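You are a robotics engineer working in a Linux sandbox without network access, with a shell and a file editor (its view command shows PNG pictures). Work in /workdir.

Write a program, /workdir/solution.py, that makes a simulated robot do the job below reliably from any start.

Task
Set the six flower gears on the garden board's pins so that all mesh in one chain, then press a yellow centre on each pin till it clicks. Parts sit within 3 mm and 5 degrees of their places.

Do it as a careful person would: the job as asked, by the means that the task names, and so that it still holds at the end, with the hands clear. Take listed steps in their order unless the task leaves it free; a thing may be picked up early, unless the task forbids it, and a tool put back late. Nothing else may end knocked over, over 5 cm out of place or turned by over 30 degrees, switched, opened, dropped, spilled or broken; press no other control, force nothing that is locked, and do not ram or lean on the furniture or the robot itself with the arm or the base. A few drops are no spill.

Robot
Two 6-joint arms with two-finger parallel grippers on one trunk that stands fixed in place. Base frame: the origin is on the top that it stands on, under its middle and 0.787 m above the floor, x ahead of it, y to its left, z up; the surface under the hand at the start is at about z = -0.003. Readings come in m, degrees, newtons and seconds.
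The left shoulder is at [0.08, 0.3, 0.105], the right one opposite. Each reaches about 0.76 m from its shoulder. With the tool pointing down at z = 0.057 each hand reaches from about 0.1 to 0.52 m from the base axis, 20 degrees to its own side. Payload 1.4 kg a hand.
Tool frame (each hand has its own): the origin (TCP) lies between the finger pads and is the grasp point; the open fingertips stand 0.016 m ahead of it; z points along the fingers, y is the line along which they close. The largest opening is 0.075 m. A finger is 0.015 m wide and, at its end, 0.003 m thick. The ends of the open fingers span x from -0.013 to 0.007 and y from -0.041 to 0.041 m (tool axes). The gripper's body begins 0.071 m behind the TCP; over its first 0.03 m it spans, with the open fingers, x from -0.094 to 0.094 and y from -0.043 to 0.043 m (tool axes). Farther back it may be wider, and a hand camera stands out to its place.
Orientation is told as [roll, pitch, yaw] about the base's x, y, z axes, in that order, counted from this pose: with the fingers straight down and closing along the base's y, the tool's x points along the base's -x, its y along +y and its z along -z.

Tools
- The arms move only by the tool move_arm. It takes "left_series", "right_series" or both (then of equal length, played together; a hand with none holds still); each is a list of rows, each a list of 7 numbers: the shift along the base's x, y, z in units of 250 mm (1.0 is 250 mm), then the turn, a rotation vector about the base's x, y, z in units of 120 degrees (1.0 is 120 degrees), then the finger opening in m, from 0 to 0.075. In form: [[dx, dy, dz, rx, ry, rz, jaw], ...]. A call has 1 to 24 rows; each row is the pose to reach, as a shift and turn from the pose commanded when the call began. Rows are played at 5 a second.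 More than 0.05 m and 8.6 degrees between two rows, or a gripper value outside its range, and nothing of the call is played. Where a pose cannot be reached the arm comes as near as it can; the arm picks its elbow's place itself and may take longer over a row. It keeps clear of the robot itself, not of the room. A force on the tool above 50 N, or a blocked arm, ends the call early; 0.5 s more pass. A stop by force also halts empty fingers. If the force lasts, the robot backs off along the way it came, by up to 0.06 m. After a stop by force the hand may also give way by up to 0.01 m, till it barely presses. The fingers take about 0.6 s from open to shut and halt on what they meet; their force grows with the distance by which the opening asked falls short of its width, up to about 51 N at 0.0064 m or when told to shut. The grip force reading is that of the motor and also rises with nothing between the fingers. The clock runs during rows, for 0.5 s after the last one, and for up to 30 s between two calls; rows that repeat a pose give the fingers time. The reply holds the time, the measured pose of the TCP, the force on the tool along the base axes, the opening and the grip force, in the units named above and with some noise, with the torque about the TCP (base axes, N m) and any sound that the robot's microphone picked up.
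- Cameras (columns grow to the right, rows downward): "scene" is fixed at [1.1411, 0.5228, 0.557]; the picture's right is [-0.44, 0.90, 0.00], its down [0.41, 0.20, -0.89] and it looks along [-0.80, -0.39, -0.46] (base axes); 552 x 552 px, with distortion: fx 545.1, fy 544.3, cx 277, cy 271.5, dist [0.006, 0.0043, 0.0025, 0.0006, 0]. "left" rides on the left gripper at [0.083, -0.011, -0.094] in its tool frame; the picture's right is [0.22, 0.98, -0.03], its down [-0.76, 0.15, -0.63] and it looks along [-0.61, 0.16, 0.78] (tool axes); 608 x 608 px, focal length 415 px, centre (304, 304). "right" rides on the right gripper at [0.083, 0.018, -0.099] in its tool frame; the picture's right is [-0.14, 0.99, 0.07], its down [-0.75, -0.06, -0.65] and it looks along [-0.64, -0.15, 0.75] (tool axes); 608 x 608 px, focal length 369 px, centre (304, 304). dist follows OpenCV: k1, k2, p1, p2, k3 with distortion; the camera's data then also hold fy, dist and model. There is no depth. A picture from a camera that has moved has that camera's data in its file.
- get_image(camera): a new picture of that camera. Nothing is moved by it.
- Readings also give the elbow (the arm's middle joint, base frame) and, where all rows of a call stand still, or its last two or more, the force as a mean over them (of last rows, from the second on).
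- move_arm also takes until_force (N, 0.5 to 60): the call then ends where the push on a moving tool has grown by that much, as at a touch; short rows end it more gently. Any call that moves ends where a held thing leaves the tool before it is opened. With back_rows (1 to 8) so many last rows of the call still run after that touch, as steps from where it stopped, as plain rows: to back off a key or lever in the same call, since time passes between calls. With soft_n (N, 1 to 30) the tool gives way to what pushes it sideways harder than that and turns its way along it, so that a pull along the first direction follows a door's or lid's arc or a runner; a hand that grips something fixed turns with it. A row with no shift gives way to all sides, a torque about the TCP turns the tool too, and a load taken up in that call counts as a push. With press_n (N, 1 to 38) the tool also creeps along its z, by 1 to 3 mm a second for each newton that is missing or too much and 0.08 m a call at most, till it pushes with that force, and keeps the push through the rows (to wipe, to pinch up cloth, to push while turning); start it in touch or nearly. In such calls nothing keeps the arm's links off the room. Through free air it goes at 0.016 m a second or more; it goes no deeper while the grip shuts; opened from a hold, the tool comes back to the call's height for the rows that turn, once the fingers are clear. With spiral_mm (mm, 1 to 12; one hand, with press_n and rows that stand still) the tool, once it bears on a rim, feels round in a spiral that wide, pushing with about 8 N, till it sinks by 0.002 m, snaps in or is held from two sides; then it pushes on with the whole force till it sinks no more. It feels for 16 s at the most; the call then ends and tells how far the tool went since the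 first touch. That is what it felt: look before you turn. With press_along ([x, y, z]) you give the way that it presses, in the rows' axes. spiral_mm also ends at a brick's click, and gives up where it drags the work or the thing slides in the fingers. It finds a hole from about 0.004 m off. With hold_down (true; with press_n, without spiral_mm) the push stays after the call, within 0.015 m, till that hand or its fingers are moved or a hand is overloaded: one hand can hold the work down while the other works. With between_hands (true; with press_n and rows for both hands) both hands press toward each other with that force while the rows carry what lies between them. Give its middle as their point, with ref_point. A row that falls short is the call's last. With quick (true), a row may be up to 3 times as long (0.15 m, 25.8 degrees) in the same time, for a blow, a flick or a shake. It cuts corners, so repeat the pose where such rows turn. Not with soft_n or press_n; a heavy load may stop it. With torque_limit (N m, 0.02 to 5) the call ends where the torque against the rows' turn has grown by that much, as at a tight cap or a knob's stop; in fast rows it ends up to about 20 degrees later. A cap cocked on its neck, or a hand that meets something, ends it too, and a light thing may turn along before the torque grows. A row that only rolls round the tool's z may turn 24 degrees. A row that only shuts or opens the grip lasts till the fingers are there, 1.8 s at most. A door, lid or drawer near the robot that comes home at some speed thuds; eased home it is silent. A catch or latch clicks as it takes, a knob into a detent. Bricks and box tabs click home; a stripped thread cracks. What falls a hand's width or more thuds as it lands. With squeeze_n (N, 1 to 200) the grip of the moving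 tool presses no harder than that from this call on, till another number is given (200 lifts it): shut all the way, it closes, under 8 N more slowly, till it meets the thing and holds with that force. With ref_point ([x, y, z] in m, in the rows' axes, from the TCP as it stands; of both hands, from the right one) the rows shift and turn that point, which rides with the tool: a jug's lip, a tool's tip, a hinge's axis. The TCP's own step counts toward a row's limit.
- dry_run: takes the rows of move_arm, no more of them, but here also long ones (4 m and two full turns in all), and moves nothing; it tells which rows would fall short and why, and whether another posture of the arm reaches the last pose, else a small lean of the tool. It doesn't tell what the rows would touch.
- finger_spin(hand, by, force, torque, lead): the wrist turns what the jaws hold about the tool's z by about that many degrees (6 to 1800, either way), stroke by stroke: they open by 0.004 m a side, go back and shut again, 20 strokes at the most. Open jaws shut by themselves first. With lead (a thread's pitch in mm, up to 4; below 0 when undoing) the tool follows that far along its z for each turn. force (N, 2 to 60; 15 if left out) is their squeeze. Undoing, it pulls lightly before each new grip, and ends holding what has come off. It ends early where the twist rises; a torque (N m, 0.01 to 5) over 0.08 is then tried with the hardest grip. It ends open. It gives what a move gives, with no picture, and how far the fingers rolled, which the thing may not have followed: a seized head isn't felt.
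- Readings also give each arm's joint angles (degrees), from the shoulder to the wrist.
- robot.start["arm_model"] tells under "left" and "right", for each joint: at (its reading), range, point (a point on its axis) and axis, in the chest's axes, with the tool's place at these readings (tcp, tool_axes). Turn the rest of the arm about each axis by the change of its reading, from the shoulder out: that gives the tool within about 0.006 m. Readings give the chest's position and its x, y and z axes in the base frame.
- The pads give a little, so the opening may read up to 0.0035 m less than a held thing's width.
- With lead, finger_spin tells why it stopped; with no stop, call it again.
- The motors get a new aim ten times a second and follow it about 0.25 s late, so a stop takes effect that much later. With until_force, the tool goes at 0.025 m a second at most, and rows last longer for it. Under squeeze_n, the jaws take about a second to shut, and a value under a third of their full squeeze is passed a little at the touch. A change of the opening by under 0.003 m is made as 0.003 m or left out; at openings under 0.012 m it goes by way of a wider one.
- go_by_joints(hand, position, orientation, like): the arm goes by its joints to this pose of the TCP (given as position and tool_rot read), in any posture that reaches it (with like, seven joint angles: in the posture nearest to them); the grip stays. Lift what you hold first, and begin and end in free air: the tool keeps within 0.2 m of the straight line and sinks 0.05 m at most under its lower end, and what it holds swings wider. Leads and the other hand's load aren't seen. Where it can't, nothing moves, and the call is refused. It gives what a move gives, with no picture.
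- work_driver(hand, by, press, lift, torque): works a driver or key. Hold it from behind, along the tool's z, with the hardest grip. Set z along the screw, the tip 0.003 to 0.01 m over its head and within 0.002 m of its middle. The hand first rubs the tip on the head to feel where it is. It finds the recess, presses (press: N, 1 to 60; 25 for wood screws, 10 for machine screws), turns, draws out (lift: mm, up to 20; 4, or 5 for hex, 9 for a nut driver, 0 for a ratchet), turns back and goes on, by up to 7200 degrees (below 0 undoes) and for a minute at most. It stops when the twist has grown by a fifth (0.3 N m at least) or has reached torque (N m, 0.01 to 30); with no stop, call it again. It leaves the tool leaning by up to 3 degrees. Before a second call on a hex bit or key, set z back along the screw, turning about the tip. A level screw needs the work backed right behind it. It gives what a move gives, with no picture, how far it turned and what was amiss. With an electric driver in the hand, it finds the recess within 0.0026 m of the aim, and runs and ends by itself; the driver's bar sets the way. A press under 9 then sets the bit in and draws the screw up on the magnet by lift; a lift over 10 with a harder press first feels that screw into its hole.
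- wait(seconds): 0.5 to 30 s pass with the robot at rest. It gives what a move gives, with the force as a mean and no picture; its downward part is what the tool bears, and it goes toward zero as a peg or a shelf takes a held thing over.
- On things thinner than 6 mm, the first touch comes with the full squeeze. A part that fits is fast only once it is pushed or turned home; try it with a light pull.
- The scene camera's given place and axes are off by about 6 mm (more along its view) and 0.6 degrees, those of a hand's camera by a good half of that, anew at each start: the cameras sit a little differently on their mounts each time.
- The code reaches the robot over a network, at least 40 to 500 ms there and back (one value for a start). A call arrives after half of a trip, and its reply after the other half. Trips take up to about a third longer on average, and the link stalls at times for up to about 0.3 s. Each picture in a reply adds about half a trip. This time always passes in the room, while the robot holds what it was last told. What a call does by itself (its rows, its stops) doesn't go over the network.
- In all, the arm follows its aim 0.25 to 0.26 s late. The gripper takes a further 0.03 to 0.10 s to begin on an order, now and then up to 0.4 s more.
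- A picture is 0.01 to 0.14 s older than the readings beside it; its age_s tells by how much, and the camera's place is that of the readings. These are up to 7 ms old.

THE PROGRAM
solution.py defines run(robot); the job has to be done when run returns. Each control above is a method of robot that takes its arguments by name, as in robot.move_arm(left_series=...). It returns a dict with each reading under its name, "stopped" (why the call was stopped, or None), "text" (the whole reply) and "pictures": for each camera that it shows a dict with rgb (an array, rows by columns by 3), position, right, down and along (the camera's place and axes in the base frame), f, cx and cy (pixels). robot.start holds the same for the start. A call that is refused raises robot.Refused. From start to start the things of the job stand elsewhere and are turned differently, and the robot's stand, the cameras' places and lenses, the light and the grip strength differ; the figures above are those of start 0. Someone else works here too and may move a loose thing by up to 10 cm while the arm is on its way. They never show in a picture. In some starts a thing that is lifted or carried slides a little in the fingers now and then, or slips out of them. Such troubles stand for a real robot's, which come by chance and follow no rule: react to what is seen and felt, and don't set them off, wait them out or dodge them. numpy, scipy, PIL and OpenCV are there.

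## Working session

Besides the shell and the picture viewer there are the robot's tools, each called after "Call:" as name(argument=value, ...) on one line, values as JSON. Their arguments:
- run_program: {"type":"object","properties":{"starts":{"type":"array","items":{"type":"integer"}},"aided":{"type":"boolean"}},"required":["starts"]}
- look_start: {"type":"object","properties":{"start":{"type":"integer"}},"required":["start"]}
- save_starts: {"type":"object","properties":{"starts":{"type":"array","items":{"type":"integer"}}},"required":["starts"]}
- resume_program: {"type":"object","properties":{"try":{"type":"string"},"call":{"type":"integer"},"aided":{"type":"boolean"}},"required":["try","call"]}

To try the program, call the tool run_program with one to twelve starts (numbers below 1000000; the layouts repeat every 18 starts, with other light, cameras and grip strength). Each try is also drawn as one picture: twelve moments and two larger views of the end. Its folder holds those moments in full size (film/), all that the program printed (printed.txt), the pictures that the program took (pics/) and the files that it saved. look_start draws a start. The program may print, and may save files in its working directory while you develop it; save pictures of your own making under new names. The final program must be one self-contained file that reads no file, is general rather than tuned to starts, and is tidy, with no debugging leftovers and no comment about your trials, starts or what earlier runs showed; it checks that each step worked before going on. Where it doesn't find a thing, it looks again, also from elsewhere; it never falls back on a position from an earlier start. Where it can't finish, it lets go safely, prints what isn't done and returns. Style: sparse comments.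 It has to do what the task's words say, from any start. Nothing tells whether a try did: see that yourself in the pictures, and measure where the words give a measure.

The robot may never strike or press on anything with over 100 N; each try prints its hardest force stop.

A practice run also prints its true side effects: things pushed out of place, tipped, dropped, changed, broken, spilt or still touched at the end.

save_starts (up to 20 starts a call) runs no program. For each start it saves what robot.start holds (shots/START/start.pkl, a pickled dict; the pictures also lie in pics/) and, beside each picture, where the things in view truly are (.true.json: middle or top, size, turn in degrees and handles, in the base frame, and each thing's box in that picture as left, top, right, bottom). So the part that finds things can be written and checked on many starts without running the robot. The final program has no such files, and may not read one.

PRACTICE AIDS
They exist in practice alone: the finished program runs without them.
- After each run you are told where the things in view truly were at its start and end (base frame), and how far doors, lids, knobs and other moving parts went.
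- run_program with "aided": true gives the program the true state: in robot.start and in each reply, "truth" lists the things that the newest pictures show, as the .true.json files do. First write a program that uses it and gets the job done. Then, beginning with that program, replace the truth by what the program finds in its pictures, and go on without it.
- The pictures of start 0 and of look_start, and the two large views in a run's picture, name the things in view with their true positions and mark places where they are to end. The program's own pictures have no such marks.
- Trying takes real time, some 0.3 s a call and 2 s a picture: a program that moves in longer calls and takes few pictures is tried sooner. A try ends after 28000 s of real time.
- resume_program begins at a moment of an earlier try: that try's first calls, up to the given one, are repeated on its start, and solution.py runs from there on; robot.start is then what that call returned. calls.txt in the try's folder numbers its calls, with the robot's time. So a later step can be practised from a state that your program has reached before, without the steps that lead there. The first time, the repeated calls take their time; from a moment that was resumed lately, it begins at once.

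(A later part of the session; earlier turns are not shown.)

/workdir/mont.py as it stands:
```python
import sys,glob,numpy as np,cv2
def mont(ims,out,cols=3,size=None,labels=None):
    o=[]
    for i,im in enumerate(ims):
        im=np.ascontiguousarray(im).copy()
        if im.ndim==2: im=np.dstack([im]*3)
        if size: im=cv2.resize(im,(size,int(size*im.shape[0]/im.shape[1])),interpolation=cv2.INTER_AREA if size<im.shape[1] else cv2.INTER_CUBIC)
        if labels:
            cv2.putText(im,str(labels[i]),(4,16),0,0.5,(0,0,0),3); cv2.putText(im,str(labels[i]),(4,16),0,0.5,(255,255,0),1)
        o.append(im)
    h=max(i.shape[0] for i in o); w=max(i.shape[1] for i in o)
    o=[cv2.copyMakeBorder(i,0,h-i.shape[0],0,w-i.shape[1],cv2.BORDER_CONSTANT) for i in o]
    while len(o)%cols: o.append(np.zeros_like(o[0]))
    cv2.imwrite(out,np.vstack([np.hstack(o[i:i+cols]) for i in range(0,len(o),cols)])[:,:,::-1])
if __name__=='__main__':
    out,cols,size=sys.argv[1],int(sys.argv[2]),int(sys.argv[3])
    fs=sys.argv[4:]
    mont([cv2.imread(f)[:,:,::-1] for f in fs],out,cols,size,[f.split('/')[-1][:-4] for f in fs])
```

```bash
cd /workdir && cat src/board.py src/parts.py
```

```text
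# ---------------------------------------------------------------- the board

# Sizes are those of a set whose gears have a module of 5 mm; the set's scale is measured.
PRINT_HALF = np.array([146.7, 81.85]) * MM
WASHER_RADIUS, WASHER_HEIGHT = 8.5 * MM, 1.0 * MM
PIN_RADIUS, PIN_HEIGHT, BOARD_HEIGHT = 3.8 * MM, 33 * MM, 25 * MM
DARK, LIGHT, WASHER = 0, 1, 2


def greenness(rgb):
    return (rgb[..., 1] - np.maximum(rgb[..., 0], rgb[..., 2])) / (rgb[..., 1] + 15)


def looks_green(view):
    return (view.hue > 70) & (view.hue < 148) & (view.sat > 0.18)


def print_mask(view, region):
    """The board's green print, where it reaches into region, and how green it is."""
    green = greenness(blur(view.smooth, 0.8))
    seed = region & view.clear & looks_green(view)
    if seed.sum() < 300:
        return np.zeros_like(seed), 0.0
    level = np.median(green[seed])
    mask = shrink((green > 0.35 * level) & (view.hue < 158) & (view.sat > 0.45 * np.median(view.sat[seed])), 1)
    count, labels = cv2.connectedComponents((grow(mask, 1) & view.clear).astype(np.uint8))
    inside, area = np.bincount(labels[seed], minlength=count), np.bincount(labels.ravel())
    keep = (inside > 100) & (inside > 0.3 * area)
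    keep[0] = False
    return keep[labels], level


def print_edges(view, mask):
    contours, _ = cv2.findContours(mask.astype(np.uint8), cv2.RETR_EXTERNAL, cv2.CHAIN_APPROX_NONE)
    rims = [c[:, 0].astype(float) for c in contours if len(c) > 30]
    if not rims:
        return np.zeros((0, 2)), np.zeros((0, 2))
    uv = np.vstack(rims)[::5]
    t = np.vstack([np.roll(c, -5, 0) - np.roll(c, 5, 0) for c in rims])[::5]
    length = np.linalg.norm(t, axis=1, keepdims=True) + 1e-9
    n = np.c_[-t[:, 1], t[:, 0]] / length
    steps = np.arange(-3, 3.1, 0.25)
    line = uv[:, None] + steps[:, None] * n[:, None]
    tint = view.smooth[..., 1] - view.smooth[..., 0]
    offset, height = peak(sample(tint, line - n[:, None]) - sample(tint, line + n[:, None]), steps)
    good = (sample(tint, uv + 3 * n) < 0) & view.sees(uv + 4 * n, 3) & view.sees(uv - 4 * n, 3)
    good &= (height > 8) & (length[:, 0] > 9)
    return (uv + offset[:, None] * n)[good], n[good]


def maxima(response, floor, spacing):
    rows, cols = np.nonzero((response > floor) & (response >= cv2.dilate(response, np.ones((spacing, spacing)))))
    order = np.argsort(-response[rows, cols])
    return np.c_[cols, rows][order]


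def board_doubt(sight):
    """How far the board's pose may be off by this sight: shifts and turns in its own axes."""
    R, p = sight.camera[:3, :3], sight.camera[:3, 3]
    J = np.block([[R, np.cross(p, R.T).T], [np.zeros((3, 3)), R]])
    return np.sqrt(np.diag(J @ sight.cov @ J.T))


def print_rectangle(view, near):
    """The area, pose and scale of the green print round the point near, from this view alone."""
    mask, _ = print_mask(view, view.cover([apply(inv(view.pose), near + 0.12 * circle(12))]))
    grid = near + flat3(np.stack(np.meshgrid(*[np.arange(-0.26, 0.26, 0.002)] * 2), -1))
    points = grid[view.lookup(mask, view.project(grid))]
    if len(points) < 500:
        return 0.0, None, None
    centre, size, angle = cv2.minAreaRect(points[:, :2].astype(np.float32))
    pose = frame(spin(angle + 90 * (size[0] < size[1])), [*centre, near[2]])
    return len(points) * 0.002 ** 2, pose, max(size) / 2 / PRINT_HALF[0]


class Board:
    """A map of the board's top (outline, flecks, washers) that a camera is located against."""

    def __init__(self, pose, scale):
        self.pose, self.scale, self.stretch = pose, scale, 1.0
        self.half = PRINT_HALF * scale
        self.marks, self.kinds = np.zeros((0, 3)), np.zeros(0, int)
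        self.pins = np.zeros((0, 3))

    def rescale(self, factor):
        self.scale, self.half = self.scale * factor, self.half * factor
        self.marks, self.pins = self.marks * factor, self.pins * factor

    def beyond(self, points):
        return (np.abs(apply(inv(self.pose), points)[..., :2]) - self.half).max(-1)

    def share_seen(self, view):
        uv = view.project(apply(self.pose, box(*[np.linspace(-h, h, 9) for h in self.half], (0,))))
        return view.sees(uv).mean()

    def place(self, sight):
        """Lays the board level where the sight has it; returns how far that moved it."""
        seen, old = sight.view.pose @ inv(sight.camera), self.pose
        middle = self.marks[sight.index].mean(0)
        R = spin(bearing(seen[:3, 0]))
        self.pose = frame(R, flat3(apply(seen, middle) - R @ middle, old[2, 3]))
        return length(apply(self.pose, self.marks) - apply(old, self.marks)).max()

    def pin_heights(self, sight):
        view, to_camera = sight.view, inv(sight.camera)
        tint, heights = view.smooth @ np.float32([-1, 2, -1]), np.arange(25, 42, 0.1) * MM
        away = self.pins + UP * PIN_HEIGHT - sight.camera[:3, 3]
        far_side = self.pins + unit(flat3(away)) * 0.85 * PIN_RADIUS * self.scale
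        line = view.pixels(apply(to_camera, far_side[:, None] + UP * heights[:, None]))
        up = unit(line[:, -1:] - line[:, :1])
        height, rise = peak(sample(tint, line + up) - sample(tint, line - up), heights, 1.2 * MM)
        return height[view.sees(line).all(1) & (rise > 10) & (length(line[:, -1] - line[:, 0]) > 11)]

    def rim_points(self, view, to_camera, image, centres, radii, count):
        """Steepest rise of image along spokes round each centre."""
        spokes = circle(count)
        line = view.pixels(apply(to_camera, centres[:, None, None] + spokes[:, None] * radii[:, None]))
        out = line[:, :, -1] - line[:, :, 0]
        out /= np.linalg.norm(out, axis=-1, keepdims=True) + 1e-9
        rise = sample(image, line + out[:, :, None]) - sample(image, line - out[:, :, None])
        radius, height = peak(rise * (1 - 30 * (radii - radii[0])), radii, 1.2 * MM)
        rim = spokes * radius[..., None]
        return rim[..., :2], height, view.pixels(apply(to_camera, centres[:, None] + rim)) + 2.5 * out

    def flecks(self, view, to_camera, mask, centres, sign):
        shade = sign * np.log(view.smooth @ np.float32([0.45, 0.35, 0.2]) + 10)
        good = np.ones(len(centres), bool)
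        for _ in range(2):
            rim, height, outside = self.rim_points(view, to_camera, shade, centres, np.arange(0.5, 9.5, 0.2) * MM, 20)
            x, y = rim[..., 0] / MM, rim[..., 1] / MM
            A = np.stack([x * x, x * y, y * y, x, y], -1)
            k = np.linalg.solve(A.transpose(0, 2, 1) @ A + 1e-9 * np.eye(5), A.sum(1)[..., None])
            miss = np.sqrt(((A @ k - 1) ** 2).mean((1, 2))) / 2
            a, b, c, d, e = k[..., 0].T
            det = np.maximum(4 * a * c - b * b, 1e-9)
            shift = np.c_[b * e - 2 * c * d, b * d - 2 * a * e] / det[:, None]
            good &= np.abs(shift).max(1) < 5
            centres = centres + flat3(np.clip(shift, -5, 5)) * MM
        typical = np.median(height, 1)
        good &= (miss < 0.075) & (typical > 0.03) & (height.min(1) > 0.25 * typical)
        good &= (view.lookup(mask, outside).mean(1) > 0.85) & view.sees(outside).all(1)
        return centres[good]

    def washers(self, view, to_camera, mask, centres):
        rgb = view.smooth
        tint = (2 * rgb[..., 1] - rgb[..., 0] - rgb[..., 2]) / blur(rgb[..., 1] + 10, 5)
        eye, size = inv(to_camera)[:3, 3], WASHER_RADIUS * self.scale
        spokes, found = circle(48)[:, :2], []
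        for centre in flat3(centres, WASHER_HEIGHT * self.scale / 2):
            for span in (0.35, 0.2):
                radii = size * np.linspace(1 - span, 1 + span, 31)
                rim, height, outside = (v[0] for v in self.rim_points(view, to_camera, tint, centre[None], radii, 48))
                use = view.lookup(mask, outside) & (spokes @ unit((centre - eye)[:2]) < 0.78)
                use &= height > max(0.03, 0.35 * np.percentile(height, 80))
                A, radius, w = np.c_[spokes, np.ones(48)], np.linalg.norm(rim, axis=1), use * 1.0
                for _ in range(4):
                    k = np.linalg.lstsq(A * w[:, None], radius * w, rcond=None)[0]
                    w = use / np.sqrt(1 + ((A @ k - radius) / (0.3 * MM)) ** 2)
                centre = centre + flat3(k)
            if (use & (np.abs(A @ k - radius) < 0.6 * MM)).sum() >= 27 and abs(k[2] / size - 1) < 0.15:
                found.append(centre)
        return np.array(found).reshape(-1, 3)

    def features(self, view, camera, mask):
        """Pixels and kinds of the flecks and washers in view."""
        step, corner = 0.8 * MM, -self.half - 0.02
        to_camera = inv(camera)
        grid = np.stack(np.meshgrid(*[np.arange(c, -c, step) for c in corner]), -1)
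        uv = view.pixels(apply(to_camera, flat3(grid)))
        top, green, seen = sample(view.smooth, uv), view.lookup(mask, uv).astype(np.float32), view.sees(uv)
        shade = np.log(top @ np.float32([0.45, 0.35, 0.2]) + 10)
        spot = (blur(shade, 2.2) - blur(shade, 5)) * (blur(green, 7) > 0.5) * seen
        r = np.hypot(*np.mgrid[-18:19, -18:19]) * step / (WASHER_RADIUS * self.scale)
        inner, outer = (r > 0.45) & (r < 0.9), (r > 1.15) & (r < 1.45)
        tint = np.clip((2 * top[..., 1] - top[..., 0] - top[..., 2]) / (top[..., 1] + 10), 0, None)
        tint = np.minimum(tint / (0.8 * np.median(tint[green > 0]) + 1e-6), 1) if green.any() else green
        ring = cv2.filter2D(tint * green, -1, outer / outer.sum()) - cv2.filter2D(tint, -1, inner / inner.sum())
        pixels, kinds = [], []
        for kind, response, floor in ((DARK, -spot, 0.02), (LIGHT, spot, 0.015), (WASHER, ring * seen, 0.35)):
            centres = flat3(corner + step * maxima(response, floor, 15 if kind == WASHER else 7)[:120])
            if len(centres) and kind == WASHER:
                centres = self.washers(view, to_camera, mask, centres[:12])
            elif len(centres):
                centres = self.flecks(view, to_camera, mask, centres, 1 if kind == DARK else -1)
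            for i, c in enumerate(centres):
                if i == 0 or np.linalg.norm(centres[:i] - c, axis=1).min() > 2 * MM:
                    pixels.append(view.pixels(apply(to_camera, c)))
                    kinds.append(kind)
        return np.array(pixels).reshape(-1, 2), np.array(kinds, int)

    def edge_misses(self, view, camera, uv, side, half=None):
        half = self.half if half is None else half
        ends = apply(inv(camera), flat3(np.array([[1, -1], [1, 1], [-1, 1], [-1, -1], [1, -1]]) * half))
        lines = np.cross(ends[:-1], ends[1:])
        lines *= view.f[0] / np.linalg.norm(lines[:, :2], axis=1, keepdims=True)
        return (view.rays(uv) * lines[side]).sum(1)

    def match_edges(self, view, camera, uv, n, slack):
        along = np.c_[-n[:, 1], n[:, 0]]
        p = view.on_plane(uv, 0, camera)
        t = view.on_plane(uv + along, 0, camera) - p
        facing = (np.arctan2(t[:, 1], t[:, 0]) / RAD + 90) / 90
        side = np.round(facing).astype(int) % 4
        good = (np.abs(facing - np.round(facing)) < 0.25) & ((np.abs(p[:, :2]) - self.half).max(1) < 0.02 + slack * MM)
        good &= np.abs(self.edge_misses(view, camera, uv, side)) < slack
        return uv[good], side[good]

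    def match_marks(self, view, camera, uv, kinds, slack):
        if not len(uv) or not len(self.marks):
            return np.zeros(0, int), np.zeros(0, int)
        gap = np.linalg.norm(uv[:, None] - view.pixels(apply(inv(camera), self.marks)), axis=2)
        gap[kinds[:, None] != self.kinds] = 1e9
        seen = np.nonzero(gap.min(1) < slack)[0]
        return seen, gap.argmin(1)[seen]

    def slides(self, view, camera, uv, kinds, reach):
        """Camera poses, slid along the board, that lay most features on the map."""
        points, options = view.on_plane(uv, 0, camera), []
        i, j = np.nonzero(kinds[:, None] == self.kinds)
        for turn in np.arange(-4, 4.1, 2) if len(i) else ():
            R, middle = rot(UP * turn * RAD), points.mean(0)
            turned = frame(R, middle - R @ middle)
            gaps = flat3(self.marks[j] - apply(turned, points)[i])
            gaps = gaps[np.linalg.norm(gaps, axis=1) < reach]
            if len(gaps):
                votes = np.exp(-(np.linalg.norm(gaps[:, None] - gaps, axis=2) / (2.5 * MM)) ** 2).sum(1)
                options.append((votes.max(), frame(None, gaps[votes.argmax()]) @ turned @ camera))
        return [pose for _, pose in sorted(options, key=lambda o: -o[0])[:2]]

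    def locate(self, view, guess, shift=0.005, turn=1.5):
        """The camera's pose over the board, from a guess good to about shift (m) and turn (degrees)."""
        corners = box(*[np.linspace(-h, h, 9) for h in self.half + shift], (0,))
        mask, _ = print_mask(view, view.cover([apply(inv(guess), corners)]))
        rim, normals = print_edges(view, mask)
        spread = np.r_[[shift] * 3, [turn * RAD] * 3]

        def solve(x, edges, marks, pixels, noise):
            def residuals(y):
                camera = nudged(guess, y)
                miss = (view.pixels(apply(inv(camera), marks)) - pixels).ravel()
                return np.r_[self.edge_misses(view, camera, *edges) / (noise + 0.8), miss / noise], y / spread
            return fit(residuals, x, 4)

        x, none = np.zeros(6), np.zeros((0, 3))
        for slack in [s for s in (120, 60, 30, 15, 6) if s < 15 + 4000 * shift]:
            x, _ = solve(x, self.match_edges(view, nudged(guess, x), rim, normals, slack), none, none[:, :2], slack / 6)
        rough = nudged(guess, x)
        uv, kinds = self.features(view, rough, mask)
        best = None
        for camera in [rough] + self.slides(view, rough, uv, kinds, 0.01 + 2 * shift):
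            change = inv(guess) @ camera
            x = np.r_[change[:3, 3], rotvec(change[:3, :3])]
            for slack in (8, 4, 2):
                edges = self.match_edges(view, nudged(guess, x), rim, normals, slack + 0.5)
                seen, index = self.match_marks(view, nudged(guess, x), uv, kinds, slack)
                x, cov = solve(x, edges, self.marks[index], uv[seen], slack / 6)
            camera = nudged(guess, x)
            seen, index = self.match_marks(view, camera, uv, kinds, 1.5)
            if best is None or len(seen) > len(best.seen):
                best = Record(view=view, camera=camera, cov=cov, edges=edges, uv=uv, kinds=kinds, seen=seen, index=index)
            if len(seen) >= 0.8 * len(uv):
                break
        return best

    def absorb(self, sight):
        fresh = np.setdiff1d(np.arange(len(sight.uv)), self.match_marks(sight.view, sight.camera, sight.uv, sight.kinds, 4)[0])
        for i in fresh:
            z = WASHER_HEIGHT * self.scale / 2 if sight.kinds[i] == WASHER else 0.0
            mark = sight.view.on_plane(sight.uv[i], z, sight.camera)
            if (np.abs(mark[:2]) < self.half).all():
                self.marks, self.kinds = np.vstack([self.marks, mark]), np.r_[self.kinds, sight.kinds[i]]

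    def adjust(self, sights, least):
        """Bundle adjustment of the map and the sights; drops marks seen in fewer than least sights."""
        def rematch():
            for s in sights:
                s.seen, s.index = self.match_marks(s.view, s.camera, s.uv, s.kinds, 3)
            return np.bincount(np.concatenate([s.index for s in sights]), minlength=len(self.marks))

        keep = rematch() >= least
        self.marks, self.kinds = self.marks[keep], self.kinds[keep]
        self.votes = rematch()
        size = 2 * len(self.marks) + 1
        for _ in range(3):
            H, g, blocks = np.eye(size) / 0.01 ** 2, np.zeros(size), []
            H[-1, -1] = 1 / (0.5 * MM) ** 2
            for s in sights:
                def misses(x):
                    camera = nudged(s.camera, x)
                    marks = s.view.pixels(apply(inv(camera), self.marks[s.index] + [x[6], x[7], 0])) - s.uv[s.seen]
                    edges = self.edge_misses(s.view, camera, *s.edges, self.half + [0, x[8]])
                    return np.r_[marks.ravel() / 0.3, edges / 1.2, x[:3] / 0.02, x[3:6] / 0.1]

                r = misses(np.zeros(9))
                w = 1 / np.sqrt(1 + (r / 2) ** 2)
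                J = np.array([misses(d) - r for d in np.eye(9) * 1e-6]).T / 1e-6 * w[:, None]
                shared, rows = np.zeros((len(r), size)), np.arange(2 * len(s.index))
                shared[:, -1] = J[:, 8]
                for k in (0, 1):
                    shared[rows, 2 * np.repeat(s.index, 2) + k] = J[rows, 6 + k]
                own = np.linalg.pinv(J[:, :6])
                reduced = shared - J[:, :6] @ (own @ shared)
                H, g = H + reduced.T @ reduced, g - reduced.T @ (r * w)
                blocks.append((own, r * w, shared))
            step = np.linalg.solve(H, g)
            self.marks = self.marks + flat3(step[:-1].reshape(-1, 2))
            self.half = self.half + [0, step[-1]]
            for s, (own, r, shared) in zip(sights, blocks):
                s.camera, s.cov = nudged(s.camera, -own @ (r + shared @ step)), own @ own.T


# ---------------------------------------------------------------- gears and centres

MODULE = 5 * MM
DISC, HUB_TOP, HUB_RADIUS, BORE_RADIUS = 8 * MM, 21 * MM, 11 * MM, 4.3 * MM
CRANK_ARM, CRANK_RADIUS, CRANK_TOP = 28 * MM, 5.7 * MM, 34 * MM
TOOTH = np.array([[-6.25, 3.0], [0.0, 3.1], [4.2, 1.1]]) * MM
STRIPE = np.array([12.5, -1.0, 1.5]) * MM
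CAP_RADIUS, CAP_WALL, CAP_TOP = 10.5 * MM, 10 * MM, 17 * MM
GEARS = {"white": (8, None), "blue": (10, 213), "pink": (11, 326), "orange": (12, 22), "purple": (14, 270),
         "red": (16, 355)}
STRIPE_EDGE, TOP_EDGE, OUTLINE, HUB_EDGE, BORE_EDGE = range(5)


def hue_match(view, hue, width):
    return np.exp(-(((view.hue - hue + 180) % 360 - 180) / width) ** 4)


class Gear:
    def __init__(self, colour, scale):
        self.name, self.scale = colour + " gear", scale
        self.teeth, self.hue = GEARS[colour]
        self.crank = colour == "red"
        self.step = 2 * math.pi / self.teeth
        pitch = self.teeth * MODULE / 2
        self.radius, self.height = (pitch + TOOTH[2, 0]) * scale[0], HUB_TOP * scale[2]
        self.grip_width, self.grip_floor = 2 * HUB_RADIUS * scale[0], DISC * scale[2]
        flank = TOOTH + [pitch, 0]
        self.outline = self.around(np.vstack([flank * [1, -1], flank[::-1]]))
        self.posts = [cylinder(HUB_RADIUS, DISC, HUB_TOP) * scale]
        if self.crank:
            self.posts.append(cylinder(CRANK_RADIUS, DISC, CRANK_TOP, CRANK_ARM) * scale)

        middle, length = (pitch + STRIPE[1] + STRIPE[0]) / 2, (pitch + STRIPE[1] - STRIPE[0]) / 2
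        a = np.array([0, 30, 60, 90, 120, 150, 180, 210, 240, 270, 300, 330]) * RAD
        stripe = self.around(np.c_[middle + length * np.cos(a), STRIPE[2] * np.sin(a)], DISC)
        stripe_way = self.around(np.c_[-length * np.sin(a), STRIPE[2] * np.cos(a)])
        side = np.roll(self.outline, -1, 0) - self.outline
        tip = np.arange(len(side)) % 6 == 2
        rim = np.vstack([(self.outline + t * side)[m] for t, m in ((0.3, ~tip), (0.7, ~tip), (0.5, tip))])
        rim_way = np.vstack([side[~tip], side[~tip], side[tip]])
        ring, ring_way = circle(24), circle(24, math.pi / 2)
        groups = [(stripe, stripe_way, STRIPE_EDGE), (rim + UP * DISC * scale, rim_way, TOP_EDGE),
                  (rim, rim_way, OUTLINE), ((ring * HUB_RADIUS + UP * HUB_TOP) * scale, ring_way, HUB_EDGE),
                  ((ring * BORE_RADIUS + UP * (HUB_TOP - MM)) * scale, ring_way, BORE_EDGE)]
        self.edge = np.vstack([g[0] for g in groups])
        self.way = np.vstack([g[1] / np.linalg.norm(g[1], axis=1, keepdims=True) for g in groups])
        self.group = np.concatenate([[g[2]] * len(g[0]) for g in groups])

        between = np.array([math.cos(self.step / 2), math.sin(self.step / 2)])
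        self.probes = [self.around([[middle + k * length, 0] for k in (-0.5, 0.1, 0.65)], DISC),
                       self.around([[pitch + 2 * MM, 0]], DISC),
                       self.around([between * (pitch + MM), [pitch + 8 * MM, 0]], DISC),
                       (circle(5) * 2 * MM + UP * (HUB_TOP - MM)) * scale]

    def around(self, xy, z=0.0):
        return np.vstack([flat3(xy, z) @ rot(UP * k * self.step).T for k in range(self.teeth)]) * self.scale

    def hulls(self):
        return [cylinder(self.radius * 1.02, 0, self.grip_floor)] + self.posts

    def colour(self, view):
        if self.hue is None:
            low = view.smooth.min(2)
            return np.clip(np.log((low + 10) / blur(low + 10, 25)) * 3, 0, 1) * np.clip(2.5 - 7 * view.sat, 0, 1)
        floor = {22: 0.4, 355: 0.35}.get(self.hue, 0.15)
        return hue_match(view, self.hue, 17 if floor > 0.2 else 26) * np.clip((view.sat - floor) / 0.25, 0, 1)

    def stripes(self, view):
        """An image in which the petals' stripes are bright."""
        r, g, b = cv2.split(np.log(view.smooth + 25))
        return 4 * ((r + g) / 2 - b) if self.hue is None else {213: r, 22: b}.get(self.hue, g)

    def search(self, view, pose, reach, tilts):
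        """Likely poses near pose, by a template's score."""
        size = view.f[0] * MM / np.linalg.norm(pose[:3, 3])
        stripes, colour, shade = self.stripes(view), blur(self.colour(view), 0.8 * size), np.log(view.val + 10)
        ridge = np.clip((blur(stripes, 0.9 * size) - blur(stripes, 2.5 * size)) / 0.12, -1, 1)
        hole = np.clip((blur(shade, 5 * size) - blur(shade, 1.5 * size)) / 0.2, -1, 1)
        maps = [m * view.clear for m in (ridge, 0.5 * colour - 0.25, 0.25 - 0.5 * colour, 0.2 * hole)]

        def best(centre, spins, span, count):
            shifts = box(*[np.linspace(-span, span, count)] * 2, (0,)) @ pose[:3, :3].T
            R = np.array([centre[:3, :3] @ rot(UP * s) for s in spins])
            score = 0
            for image, points in zip(maps, self.probes):
                p = (points @ R.transpose(0, 2, 1) + centre[:3, 3]).astype(np.float32)
                score = score + sample(image, view.pixels(p[:, None] + shifts[:, None].astype(np.float32))).mean(2)
            i, j = np.unravel_index(score.argmax(), score.shape)
            return score[i, j], frame(R[i], centre[:3, 3] + shifts[j])

        spins = (np.arange(8) - 4) / 8 * self.step
        found = [best(pose, spins, reach, 2 * math.ceil(reach / (1.6 * MM)) + 1)]
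        for tilt in tilts:
            found.append(best(found[0][1] @ frame(rot(tilt), UP * self.radius * np.linalg.norm(tilt)), spins, 6 * MM, 9))
        found.sort(key=lambda f: -f[0])
        return [best(p, spins[1:] / 4, 1.4 * MM, 5)[1] for _, p in found[:3]]

    def turn_to_crank(self, view, pose):
        wood = hue_match(view, 28, 16) * (view.sat > 0.2) * view.clear
        post = np.array([[CRANK_ARM, 0, z] for z in np.linspace(DISC + 2 * MM, CRANK_TOP, 9)]) * self.scale
        weight = np.linspace(2, 0.3, 9)
        options = [pose @ frame(rot(UP * k * self.step)) for k in range(self.teeth)]
        return max(options, key=lambda p: sample(wood, view.pixels(apply(p, post))) @ weight)

    def refine(self, view, start, prior, spread):
        stripes, colour, x = self.stripes(view), self.colour(view), np.zeros(11)
        size = view.f[0] * MM / np.linalg.norm(start[:3, 3])
        for reach, noise in ((max(3, 2 * size), 1.0), (max(2.5, 1.2 * size), 0.6), (2, 0.4), (2, 0.4)):
            pose = nudged(start, x)
            uv, n = view.normals(apply(pose, self.edge), -self.way @ pose[:3, :3].T)
            body = np.zeros(view.clear.shape, np.uint8)
            for z in np.linspace(0, self.grip_floor, 9):
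                cv2.fillPoly(body, [np.round(view.pixels(apply(pose, self.outline + UP * z))).astype(np.int32)], 1)
            posts = [grow(view.cover([apply(pose, p)]), 2) for p in self.posts]
            use = view.sees(uv) & ((self.group >= HUB_EDGE) | ~view.lookup(posts[0], uv))
            use &= (self.group != OUTLINE) | ~view.lookup(body > 0, uv + 2 * n)
            if self.crank:
                use &= ~view.lookup(posts[1], uv)
            if use.mean() < 0.25 or use[self.group == STRIPE_EDGE].mean() < 0.1:
                return None
            uv, n, group, points = uv[use], n[use], self.group[use], self.edge[use]
            steps = np.arange(-reach, reach + 0.1, 0.25)
            line, half = uv[:, None] + steps[:, None] * n[:, None], 0.8 * n[:, None]
            inner, outer = sample(view.smooth, line - half), sample(view.smooth, line + half)
            response = np.linalg.norm(inner - outer, axis=2) / (inner.mean((1, 2)) + 20)[:, None]
            for kind, image in ((STRIPE_EDGE, stripes), (BORE_EDGE, -view.val), (OUTLINE, colour if self.hue else None)):
                if image is not None:
                    rows = group == kind
                    fall = sample(image, (line - half)[rows]) - sample(image, (line + half)[rows])
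                    response[rows] = fall if kind == STRIPE_EDGE and not self.hue else response[rows] * (fall > 0)
            offset, height = peak(response, steps)
            good = (height > 0.06) & (np.abs(offset) < reach - 0.4)
            edge = uv + offset[:, None] * n
            sigma = noise * np.array([1, 1.5, 2, 1.5, 1.5])[group]

            def residuals(y):
                moved = nudged(start, y)
                miss = ((view.pixels(apply(moved, points)) - edge) * n).sum(1) + y[6:][group]
                off = inv(prior) @ moved
                return (miss / sigma)[good], np.r_[np.r_[off[:3, 3], off[:2, 2]] / spread, y[6:] / 0.3]

            x, _ = fit(residuals, x, 3)
        close = np.zeros(len(good), bool)
        close[good] = np.abs(residuals(x)[0] * sigma[good]) < 0.45 + 0.12 * size
        quality = (close[group == STRIPE_EDGE].mean() + close[group != STRIPE_EDGE].mean()) / 2
        return Record(pose=nudged(start, x), quality=quality, seen=use.mean(),
                      debug=(np.nonzero(use)[0][good], edge[good], n[good], x[6:]))

    def locate(self, view, guess, spread, reach, loose=False):
        """The gear's pose in the camera's frame; spread is the guess's doubt (x, y, z, two tilts)."""
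        slope = 5.5 * MM / self.radius
        tilts = np.vstack([circle(8) * slope, circle(4) * slope / 2])
        best = None
        for options in ([], tilts)[:1 + loose]:
            for pose in self.search(view, guess, reach, options):
                if self.crank and loose:
                    pose = self.turn_to_crank(view, pose)
                found = self.refine(view, pose, guess, np.array(spread))
                if found and (best is None or found.quality > best.quality):
                    best = found
            if best and best.quality > 0.7:
                break
        return best


class Cap:
    name, crank = "yellow centre", False

    def __init__(self, scale):
        self.scale = scale
        self.radius, self.height = CAP_RADIUS * scale[0], CAP_TOP * scale[2]
        self.grip_width, self.grip_floor = 2 * self.radius, 0.0
        dome = [(CAP_RADIUS * math.cos(a), CAP_WALL + (CAP_TOP - CAP_WALL) * math.sin(a))
                for a in np.linspace(0, 1.5, 10)]
        self.skin = np.vstack([circle(48) * r + UP * z for r, z in [(CAP_RADIUS, 0.0)] + dome]) * scale

    def hulls(self):
        return [self.skin[::3]]

    def colour(self, view):
        return hue_match(view, 50, 20) * view.sat

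    def locate(self, view, guess, spread, reach, loose=False):
        colour, n = self.colour(view), circle(40)[:, :2]
        size = view.f[0] * MM / np.linalg.norm(guess[:3, 3])

        def rim(pose):
            return self.skin[(view.pixels(apply(pose, self.skin)) @ n.T).argmax(0)]

        shifts = box(*[np.linspace(-reach, reach, 2 * math.ceil(reach / MM) + 1)] * 2, (0,))
        uv = view.pixels(apply(guess, rim(guess) + shifts[:, None]))
        gap = (1 + size) * n
        contrast = np.clip(sample(colour, uv - gap) - sample(colour, uv + gap), -0.2, 0.2) * view.sees(uv)
        start, x = guess @ frame(None, shifts[contrast.sum(1).argmax()]), np.zeros(3)
        for span in (2 + size, 2 + size / 2, 2):
            pose = start @ frame(None, x)
            points = rim(pose)
            uv = view.pixels(apply(pose, points))
            steps = np.arange(-span, span + 0.1, 0.25)
            line, half = uv[:, None] + steps[:, None] * n[:, None], 0.8 * n[:, None]
            fall = sample(colour, line - 2 * half) - sample(colour, line + 2 * half)
            change = np.linalg.norm(sample(view.smooth, line - half) - sample(view.smooth, line + half), axis=2)
            offset, height = peak(change * np.clip(2 * fall / (fall.max(1, keepdims=True) + 0.02), 0, 1), steps)
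            use = view.sees(uv)
            good = use & (height > 5) & (fall.max(1) > 0.06)
            if good.sum() < 10:
                return None
            edge = uv + offset[:, None] * n

            def residuals(y):
                miss = ((view.pixels(apply(start, points + y)) - edge) * n).sum(1)
                return miss[good] / 0.7, apply(inv(guess) @ start, y) / spread[:3]

            x, _ = fit(residuals, x, 3)
        close = np.abs(residuals(x)[0] * 0.7) < 0.6 + 0.12 * size
        pose = start @ frame(None, x)
        filled = sample(colour, 0.5 * (uv + uv.mean(0)))[use].mean() > 0.4
        return Record(pose=pose, quality=filled * close.sum() / use.sum(), seen=use.mean(),
                      debug=(np.nonzero(good)[0], edge[good], n[good], x))
```

```bash
cd /workdir && cat src/arm.py src/log.py src/probe4.py lib.py
```

```text
# ---------------------------------------------------------------- the arms

OPEN = 0.075
LIMITS = np.array([[-125, 100], [-60, 112], [20, 168], [-85, 85], [30, 150], [-112, 112]])
READY = np.array([0, 25, 75, 80, 90, 0.0])


def string_of_balls(a, b, radius, count):
    return np.c_[np.linspace(a, b, count), np.full(count, radius)]


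def gripper_balls(width, eye):
    corners = [box((back, (back + front) / 2, front), (0, thick), (z,)) * MM + [0, width / 2, 0]
               for z, back, front, thick in FINGER_SECTIONS]
    finger = np.vstack([np.linspace(a, b, n) for a, b, n in zip(corners, corners[1:], (5, 3, 2))]).reshape(-1, 3)
    fingers = np.vstack([finger, finger * [1, -1, 1]])
    body = box((-0.08, -0.04, 0), (-0.04, 0, 0.04), (-0.078,))
    return np.vstack([np.c_[fingers, np.zeros(len(fingers))], np.c_[body, np.full(len(body), 0.025)],
                      string_of_balls([-0.044, 0, -0.11], [-0.044, 0, -0.19], 0.036, 3),
                      np.r_[eye[:3, 3] - 0.008 * eye[:3, 2], 0.018]])


class Arm:
    """Postures are joint readings; poses are where the tool truly is, by the calibration."""

    def __init__(self, robot, side):
        self.robot, self.side = robot, side
        self.chain = Chain(robot.start["arm_model"][side], np.array(robot.start["chest position"]))
        self.error, self.trim = np.zeros(len(Chain.ERROR_SPREAD)), np.zeros(6)
        self.jaw, self.held, self.grip = OPEN, None, None
        self.note(robot.start)
        self.aim = self.q
        view = View(robot.start["pictures"][side])
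        self.told_mount = inv(self.chain.forward(self.q)[0]) @ view.pose
        self.mount, self.mount_miss = find_mount(view, self.told_mount, self.width)

    def note(self, reply):
        roll, pitch, yaw = reply[self.side + "_tool_rot"]
        axes = spin(yaw) @ rot([0, pitch * RAD, 0]) @ rot([roll * RAD, 0, 0]) @ FINGERS_DOWN
        coarse = np.array(reply[self.side + "_joint angles"])[Chain.JOINTS]
        fine = self.chain.solve(frame(axes, reply[self.side + "_position"]), coarse)
        self.q = coarse if fine is None else fine
        self.width = reply[self.side + "_width"]
        self.load = np.r_[reply[self.side + "_contact_force"], reply[self.side + "_wrist_torque"]]
        self.reply = reply

    def pose(self, q=None):
        return self.chain.true_pose(self.q if q is None else q, self.error)

    def posture(self, goal, near=None, margin=0.0):
        """The joint readings that give the pose goal, or None."""
        if near is None:
            near = READY + np.eye(6)[0] * bearing(goal[:3, 3] - self.chain.foot) * self.chain.axis[0, 2]
        q = self.chain.readings_for(goal, self.error, near)
        return q if q is not None and ((q > LIMITS[:, 0] + margin) & (q < LIMITS[:, 1] - margin)).all() else None

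    def reach(self, goal):
        q = self.posture(goal, margin=-2.5)
        if q is None:
            raise Trouble(f"the {self.side} hand can't reach {goal[:3, 3].round(3)}")
        return q

    def balls(self, q, gripper):
        """Centres and radii of balls that fill the arm; gripper has those in the tool's frame."""
        T, p, _ = self.chain.forward(q + self.chain.offsets(q, self.error))
        stand = self.chain.stand(self.error)
        T, p = stand @ T, apply(stand, p)
        links = [string_of_balls(p[1], p[2], 0.04, 6)[1:], string_of_balls(p[2], p[3], 0.042, 6), np.r_[p[4], 0.055]]
        return np.vstack([np.c_[apply(T, gripper[:, :3]), gripper[:, 3]]] + links)

    def gripper(self):
        balls = gripper_balls(max(self.width, self.jaw), self.mount)
        if self.held is None:
            return balls
        skin = apply(self.grip, cylinder(self.held.radius, 0, self.held.height / 2))
        return np.vstack([balls, np.c_[skin, np.zeros(len(skin))], np.r_[self.grip[:3, 3], 0]])

    def look(self):
        view = View(self.robot.get_image(camera=self.side)["pictures"][self.side], self)
        view.update()
        view.hide([apply(inv(self.mount), hull) for hull in gripper_hulls(self.width)])
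        return view

    def play(self, postures, **options):
        """Commands one posture a row."""
        for first in range(0, len(postures), 24):
            part = postures[first:first + 24]
            origin = self.chain.forward(self.aim)[0]
            poses = [self.chain.forward(q)[0] for q in part]
            rows = [np.r_[(T - origin)[:3, 3] / 0.25, rotvec(T[:3, :3] @ origin[:3, :3].T) / RAD / 120, self.jaw].tolist()
                    for T in poses]
            try:
                self.note(self.robot.move_arm(**{self.side + "_series": rows}, **options))
            except self.robot.Refused as refusal:
                raise Trouble(f"a move was refused: {refusal}")
            why = self.reply["stopped"] or next((key for key in self.reply if "out of reach" in key), None)
            self.aim = self.q if why else part[-1]
            if why:
                raise Trouble(f"the {self.side} hand was stopped: {why}")

    def steps(self, stations, step):
        """Postures along straight lines in joint space, no more than step apart at the tool."""
        postures = []
        for a, b in zip(stations, stations[1:]):
            speeds = np.array([(b - a) * RAD @ self.chain.motions(q)[1] for q in np.linspace(a, b, 4)])
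            count = max(length(speeds[:, :3]).max() / step, length(speeds[:, 3:]).max() / (7 * RAD), 1)
            postures += list(np.linspace(a, b, math.ceil(count) + 1)[1:])
        return postures

    def lifted(self, q, height, reach):
        """A posture over q at that height and within that reach, with as little extra lean as it takes."""
        T = self.pose(q)
        out = flat3(T[:3, 3]) - self.chain.foot
        for extra in range(0, 50, 6):
            axes = rot(np.cross(unit(out), UP) * extra * RAD) @ T[:3, :3]
            for radius in min(length(out), reach) - np.array([0, 0.03, 0.06]):
                found = self.posture(frame(axes, self.chain.foot + unit(out) * radius + UP * max(height, T[2, 3])), q)
                if found is not None:
                    return found
        return q

    def travel(self, goal, solids):
        """Goes to the posture goal by the lowest way that keeps clear of solids."""
        gripper, best = self.gripper(), None
        ends = [self.balls(q, gripper) for q in (self.q, goal)]
        gaps = [clearance(end, solids) for end in ends]
        for height, reach in [(0, 1)] + [(h, r) for h in (0.11, 0.14, 0.18, 0.24, 0.3) for r in (1, 0.4, 0.3)]:
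            over = [self.lifted(q, height, reach) for q in (self.q, goal)] if height else []
            postures = self.steps([self.aim] + over + [goal], 0.025 if self.held else 0.035)
            spare = 1.0
            for q in postures:
                balls = self.balls(q, gripper)
                needed = min([0.02] + [gap + 0.2 * length(balls[0] - end[0]) - 0.004 for gap, end in zip(gaps, ends)])
                spare = min(spare, clearance(balls, solids) - needed)
            if best is None or spare > best[0]:
                best = spare, postures
            if spare >= 0:
                break
        if best[0] < -0.018:
            raise Trouble(f"no free way for the {self.side} arm")
        self.play(best[1] + [goal])

    def glide(self, goal, step=6 * MM):
        """Goes straight to the pose goal."""
        start = self.pose()
        shift, turn = (goal - start)[:3, 3], rotvec(goal[:3, :3] @ start[:3, :3].T)
        count = math.ceil(max(length(shift) / step, length(turn) / (3 * RAD), 1))
        trim = self.trim * (shift[2] < 0)
        self.play([self.reach(frame(rot(turn * t) @ start[:3, :3], start[:3, 3] + shift * t)) + trim
                   for t in np.arange(1, count + 1) / count])

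    def settle(self, goal):
        """Comes down onto goal with a fading wobble, so that the joints' friction leaves the same small error."""
        q, over = self.reach(goal), self.reach(raised(goal, 10 * MM))
        course = [(1, 0.7), (1, -0.6), (0.85, 0.45), (0.7, -0.3), (0.55, 0.2), (0.4, -0.1), (0.2, 0), (0, 0)]
        postures = [q + (over - q) * up + wobble * np.array([1, 0, 1, 1.5, 1.5, 1.5]) + self.trim for up, wobble in course]
        self.play(self.steps([self.aim, postures[0]], 0.015) + postures[1:])
        self.trim = np.clip(self.trim + 0.6 * (q - self.q), -1.5, 1.5)

    def set_jaw(self, jaw, **options):
        self.jaw = float(np.clip(jaw, 0, OPEN))
        self.play([self.aim] * 2, **options)


def solid(place, top, radius, half=(0, 0), yaw=0.0):
    """An upright rounded box that reaches down without end."""
    return [place[0], place[1], top, radius, half[0], half[1], math.cos(yaw * RAD), math.sin(yaw * RAD)]


def clearance(balls, solids):
    x, y, top, radius, half_x, half_y, cos, sin = np.asarray(solids).T
    dx, dy = balls[:, :1] - x, balls[:, 1:2] - y
    u, v = np.abs(dx * cos + dy * sin) - half_x, np.abs(dy * cos - dx * sin) - half_y
    beside = np.hypot(np.maximum(u, 0), np.maximum(v, 0)) + np.minimum(np.maximum(u, v), 0) - radius
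    above = balls[:, 2:3] - top
    gaps = np.hypot(np.maximum(beside, 0), np.maximum(above, 0)) + np.minimum(np.maximum(beside, above), 0)
    return (gaps - balls[:, 3:]).min()


import pickle
LOG=[]
_look=Arm.look
class Tap:
    def __init__(s,robot): s.r=robot; s.start=robot.start; s.Refused=robot.Refused; s.n=0; s.time=0
    def get_image(s,**k):
        s.n+=1; s.last=s.r.get_image(**k); return s.last
    def move_arm(s,**k):
        s.n+=1; r=s.r.move_arm(**k); s.time=r['time']; return r
    def __getattr__(s,n):
        s.n+=1; return getattr(s.r,n)
def look(self):
    v=_look(self); r=self.robot.last
    import traceback
    v.log=dict(side=self.side,q=self.q,pic=r['pictures'][self.side],truth=r.get('truth'),width=self.width,call=self.robot.n,error=self.error,mount=self.mount,
        tag='/'.join(f.name for f in traceback.extract_stack()[-4:-1]))
    v.number=len(LOG); LOG.append(v.log); return v
Arm.look=look
def run(robot):
    robot=Tap(robot)
    arms=[Arm(robot,'left'),Arm(robot,'right')]
    for a in arms:
        a.play(a.steps([a.aim,a.lifted(a.q,0.2,1),a.lifted(a.q,0.3,1)],0.035))
    room=Room(arms)
    try:
        views=room.sweep(arms[0])+room.sweep(arms[1])
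        spot=room.spot_board(views); print(spot)
        for a in arms[::-1]:
            print([room.peer(a,spot,roll,0.33) is not None for roll in (-100,-65,65,100)])
    finally:
        pickle.dump(dict(start=robot.start,log=LOG),open('log.pkl','wb'))
import pickle,glob,os,time,sys
from mont import mont
for _n in ('kin','view','board','parts','arm','room','job'):
    if os.path.exists(f'/workdir/src/{_n}.py'): exec(compile(open(f'/workdir/src/{_n}.py').read(),f'src/{_n}.py','exec'))
np.set_printoptions(precision=2,suppress=True,linewidth=170)
def probe(run):
    D=pickle.load(open(f'runs/{run}/log.pkl','rb')); L=D['log']; M={}
    for l in L:
        if l['tag']=='scene': continue
        if l['tag']=='start':
            v=View(l['pic'])
            m0=inv(l['T'])@v.pose; m,ok=find_mount(v,m0,l['width']); M[l['side']]=(m0,m)
            assert ok<1.2
        l['M']=M[l['side']]
    return L
def mkview(l):
    v=View(l['pic']); m0,m=l['M']
    v.tool=v.pose@inv(m0); v.pose=v.tool@m; v.mount=m
    v.clear=~grow(v.cover([apply(inv(m),h) for h in gripper_hulls(l['width'])]),3)
    return v
def outline(im,mask,col=(255,0,0)):
    cs,_=cv2.findContours(mask.astype('uint8'),cv2.RETR_LIST,cv2.CHAIN_APPROX_NONE); cv2.drawContours(im,cs,-1,col,1); return im
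class Fake:
    class Refused(Exception): pass
    def __init__(s,start): s.start=start
    def get_image(s,camera): return {'pictures':{camera:s.pic}}
def replay(run,calibrated=False):
    D=pickle.load(open(f'runs/{run}/log.pkl','rb')); R=Fake(D['start']); arms={s:Arm(R,s) for s in('left','right')}
    def view(i):
        l=D['log'][i]; a=arms[l['side']]; a.q=l['q']; a.width=l['width']; R.pic=l['pic']
        if calibrated: a.error=l['error']; a.mount=l['mount']
        v=a.look(); v.log=l; v.number=i; return v
    return D,list(arms.values()),view
def truths(D):
    T={}
    for l in [D['start']]+D['log']:
        for t in l.get('truth') or []: T[(t['name'],str(t.get('centre')))]=t
    return list(T.values())
```

```bash
cd /workdir && cat src/room.py
```

```text
# ---------------------------------------------------------------- what is on the table

SWIVEL = np.eye(6)[0]
NEAR_SWEEP, FAR_SWEEP = np.array([0, -18, 94, 83, 58, 110.0]), np.array([0, 15, 55, 80, 120, -105.0])
SWEEP = [NEAR_SWEEP + SWIVEL * a for a in range(-100, 39, 23)] + [FAR_SWEEP + SWIVEL * a for a in range(55, -26, -20)]
PARKED = np.array([-25, -8, 80, 80, 90, 0.0])
MAST = solid((0.02, 0), 1.0, 0.05)


def table_grid(step):
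    return np.stack(np.meshgrid(np.arange(-0.05, 0.85, step), np.arange(-0.85, 0.85, step)), -1)


def mosaic(views, images, grid, z):
    """The mean of images over the views, laid on the level z."""
    total, weight = 0, 0.3
    for view, image in zip(views, images):
        uv = view.project(flat3(grid, z))
        seen = view.sees(uv)[..., None]
        total, weight = total + sample(image, uv).reshape(grid.shape[:2] + (-1,)) * seen, weight + seen
    return (total / weight).astype(np.float32)


def tall_things(views, table):
    """Heights over a grid of what stands up: places that, seen from any side, hide the table behind them."""
    grid = table_grid(0.008)
    shades = [np.log(blur(view.smooth, 2) + 25) for view in views]

    def layer(images, z):
        spots = [view.project(flat3(grid, z)) for view in views]
        return (np.array([sample(image, uv) for image, uv in zip(images, spots)]),
                np.array([view.sees(uv) for view, uv in zip(views, spots)]))

    def middle(colours, seen):
        ranked = np.sort(np.where(seen[..., None], colours, 9), axis=0)
        return np.take_along_axis(ranked, (seen.sum(0) // 2)[None, ..., None], 0)[0]

    def differs(change):
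        return length(change - 0.7 * change.mean(-1, keepdims=True))

    colours, seen = layer(shades, table)
    gains = np.zeros((len(views), 1, 1, 3), np.float32)
    for _ in range(4):
        ground = middle(colours - gains, seen)
        gains[:, 0, 0] = [np.median((c - ground)[s], axis=0) if s.any() else np.zeros(3) for c, s in zip(colours, seen)]
    odd = []
    for view, shade, gain in zip(views, shades, gains):
        pixels = np.stack(np.meshgrid(*map(np.arange, view.size)), -1)
        cells = (view.on_plane(pixels, table)[..., :2] - grid[0, 0]) / 0.008
        odd.append(np.clip(differs(shade - gain - sample(ground, cells)) / 0.1 - 1, 0, 1))
    levels, evidence = np.arange(0.04, 0.24, 0.012), []
    for level in levels:
        values, seen = layer(odd, table + level)
        evidence.append(blur((values * seen).sum(0) / (seen.sum(0) + 1), 0.8) - 0.42)
    standing = np.cumsum(evidence, axis=0)
    heights = levels[(standing >= 0.9 * standing.max(0)).argmax(0)]
    return grid, heights * (standing[:5].max(0) > 0.3) * (standing.max(0) > 0.6)


class Room:
    def __init__(self, arms):
        self.arms, self.board, self.sights = arms, None, []
        self.table, self.loose = 0.0, []
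        self.clutter, self.lowest_look = [], 0.25

    def solids(self, without=()):
        return [MAST, solid((0, 0), self.table, 2)] + self.clutter

    def park(self, arm):
        if np.abs(arm.q - PARKED).max() > 5:
            arm.travel(PARKED, self.solids())

    def go(self, arm, posture, without=()):
        for other in self.arms:
            if other is not arm:
                self.park(other)
        arm.travel(posture, self.solids(without))

    def sweep(self, arm):
        views = []
        for posture in SWEEP:
            self.go(arm, posture)
            views.append(arm.look())
        return views

    def peer(self, arm, target, roll, nearest):
        """A view of target, from no nearer than nearest, with the wrist rolled; None if there is no place for it."""
        gripper, solids, yaw = arm.gripper(), self.solids(), bearing(target - arm.chain.foot)
        for farther, aside, lean, sideways in product((0, 0.05, 0.1, 0.16, 0.24), (0, 0.25, -0.25), range(0, 41, 10), (0.2, 0)):
            axes = tool_axes(yaw, lean) @ rot([sideways * roll * RAD, 0, 0]) @ spin(roll)
            sight = unit(np.array([aside, -0.3, 1])) * (nearest + farther)
            goal = frame(axes, target - axes @ apply(arm.mount, sight))
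            if goal[2, 3] > self.lowest_look and (goal @ arm.mount)[2, 3] - target[2] > 0.5 * length(sight):
                q = arm.posture(goal)
                if q is not None and clearance(arm.balls(q, gripper), solids) > 0.025:
                    self.go(arm, q)
                    return arm.look()
        return None

    def spot_board(self, views):
        """The board's rough place: where most of the table is green."""
        grid = table_grid(0.01)
        green = blur(mosaic(views, [looks_green(v).astype(np.float32) for v in views], grid, BOARD_HEIGHT), 6)
        if green.max() < 0.15:
            raise Trouble("the garden board isn't in view")
        return flat3(grid.reshape(-1, 2)[green.argmax()], BOARD_HEIGHT)

    def map_board(self, views, spot):
        """Starts the map from the fullest view of the board and adds the others."""
        rectangles = sorted(((*print_rectangle(v, spot), v) for v in views), key=lambda r: -r[0])
        rectangles = [r for r in rectangles if r[0] > 0.15 * rectangles[0][0]]
        if not rectangles:
            raise Trouble("the garden board isn't in view")
        full = [r for r in rectangles if r[0] > 0.9 * rectangles[0][0]]
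        _, pose, scale, first = min(full, key=lambda r: length(r[3].pose[:3, 3] - spot))
        board = self.board = Board(pose, scale)
        sight = board.locate(first, board.locate(first, inv(pose) @ first.pose, 0.02, 5).camera, 0.015, 4)
        board.absorb(sight)
        self.sights, waiting = [sight], [r[3] for r in rectangles if r[3] is not first]
        for shift, turn in ((0.03, 5), (0.01, 2)):
            waiting = [view for view in waiting if not self.add_sight(view, shift, turn)]
            board.adjust(self.sights, 2)
            self.calibrate()

    def add_sight(self, view, shift, turn):
        board = self.board
        view.update()
        sight = board.locate(view, inv(board.pose) @ view.pose, shift, turn)
        sight = board.locate(view, sight.camera, 0.01, 3)
        if len(sight.seen) < max(6, 0.4 * len(sight.uv)):
            return False
        board.absorb(sight)
        self.sights.append(sight)
        if len(self.sights) in (2, 4, 7):
            board.adjust(self.sights, 1)
        return True

    def calibrate(self):
        """Fits the arms' errors and the board's size so that all sights agree on one level board."""
        count = len(Chain.ERROR_SPREAD)
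        spread = np.r_[Chain.ERROR_SPREAD, Chain.ERROR_SPREAD, 0.01, 0.1]
        doubt = np.array([np.hypot(board_doubt(s), np.r_[[0.4 * MM + 0.001 * length(s.camera[:3, 3])] * 3, [0.002] * 3])
                          for s in self.sights])

        def residuals(y):
            x, poses = y * spread, []
            for s in self.sights:
                arm, seen = s.view.arm, inv(s.camera)
                error = x[self.arms.index(arm) * count:][:count]
                seen[:3, 3] *= 1 + x[-1]
                T = arm.chain.true_pose(s.view.q, error) @ arm.mount @ seen
                poses.append(np.r_[T[:3, 3] - UP * (0.02 + x[-2]), T[2, :2], bearing(T[:3, 0]) * RAD])
            poses = np.array(poses)
            # Only changes from sight to sight count sideways, so a board that was moved makes one outlier.
            slides = wrap(np.diff(poses, axis=0), 2 * math.pi) / np.hypot(doubt[1:], doubt[:-1])
            return np.r_[(poses / doubt)[:, 2:5].ravel(), slides[:, [0, 1, 5]].ravel()], y

        y = np.r_[self.arms[0].error, self.arms[1].error, 0, 0] / spread
        y, _ = fit(lambda y: (residuals(y)[0] / 6, y), y, 4, 1e-3)
        y, _ = fit(residuals, y, 6, 1e-3)
        self.debug = residuals(y)[0]
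        x = y * spread
        self.arms[0].error, self.arms[1].error = x[:count], x[count:2 * count]
        self.board.rescale(1 + x[-1])
        self.board.pose[2, 3] = 0.02 + x[-2]
        for s in self.sights:
            s.camera[:3, 3] *= 1 + x[-1]
            s.view.update()
        self.board.place(self.sights[-1])

    def find(self, views, parts):
        """For each of parts, the places where the views show one like it, best first."""
        grid = table_grid(0.003)
        colours = mosaic(views, [np.dstack([p.colour(v) for p in parts]) for v in views], grid, self.table + 0.014)
        results = []
        for k, part in enumerate(parts):
            size, found = part.radius / 0.003, []
            blobs = blur(colours[..., k], size / 2) - blur(colours[..., k], 1.3 * size)
            for col, row in maxima(blobs, 0.02, 7)[:5 if isinstance(part, Gear) else 24]:
                place = flat3(grid[row, col], self.table + 0.003)
                if self.board.beyond(place) < 0:
                    place[2] = self.board.pose[2, 3] + 0.003
                match = self.confirm(views, part, frame(None, place))
                if match and all(length((match.pose - other.pose)[:2, 3]) > 1.5 * part.radius for other in found):
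                    found.append(match)
            results.append(sorted(found, key=lambda f: -f.quality))
        return results

    def confirm(self, views, part, guess):
        def handicap(view):
            hidden = 1 - view.sees(view.project(apply(guess, circle(12) * (part.radius + 0.01)))).mean()
            way = view.pose[:3, 3] - guess[:3, 3]
            return way @ way / way[2] + hidden + 9 * (hidden > 0.5)

        fits = []
        for view in sorted((v for v in views if handicap(v) < 9), key=handicap)[:3]:
            match = part.locate(view, inv(view.pose) @ guess, [0.02, 0.02, 0.004, 0.2, 0.2], 0.016, True)
            fits.append(Record(pose=view.pose @ match.pose, quality=match.quality) if match else Record(quality=0))
            if len(fits) == 2 and max(f.quality for f in fits) < 0.4:
                break
        fits.sort(key=lambda f: -f.quality)
        quality = np.mean([f.quality for f in fits[:2]]) if fits else 0
        return Record(pose=fits[0].pose, quality=quality) if quality > 0.2 else None
```

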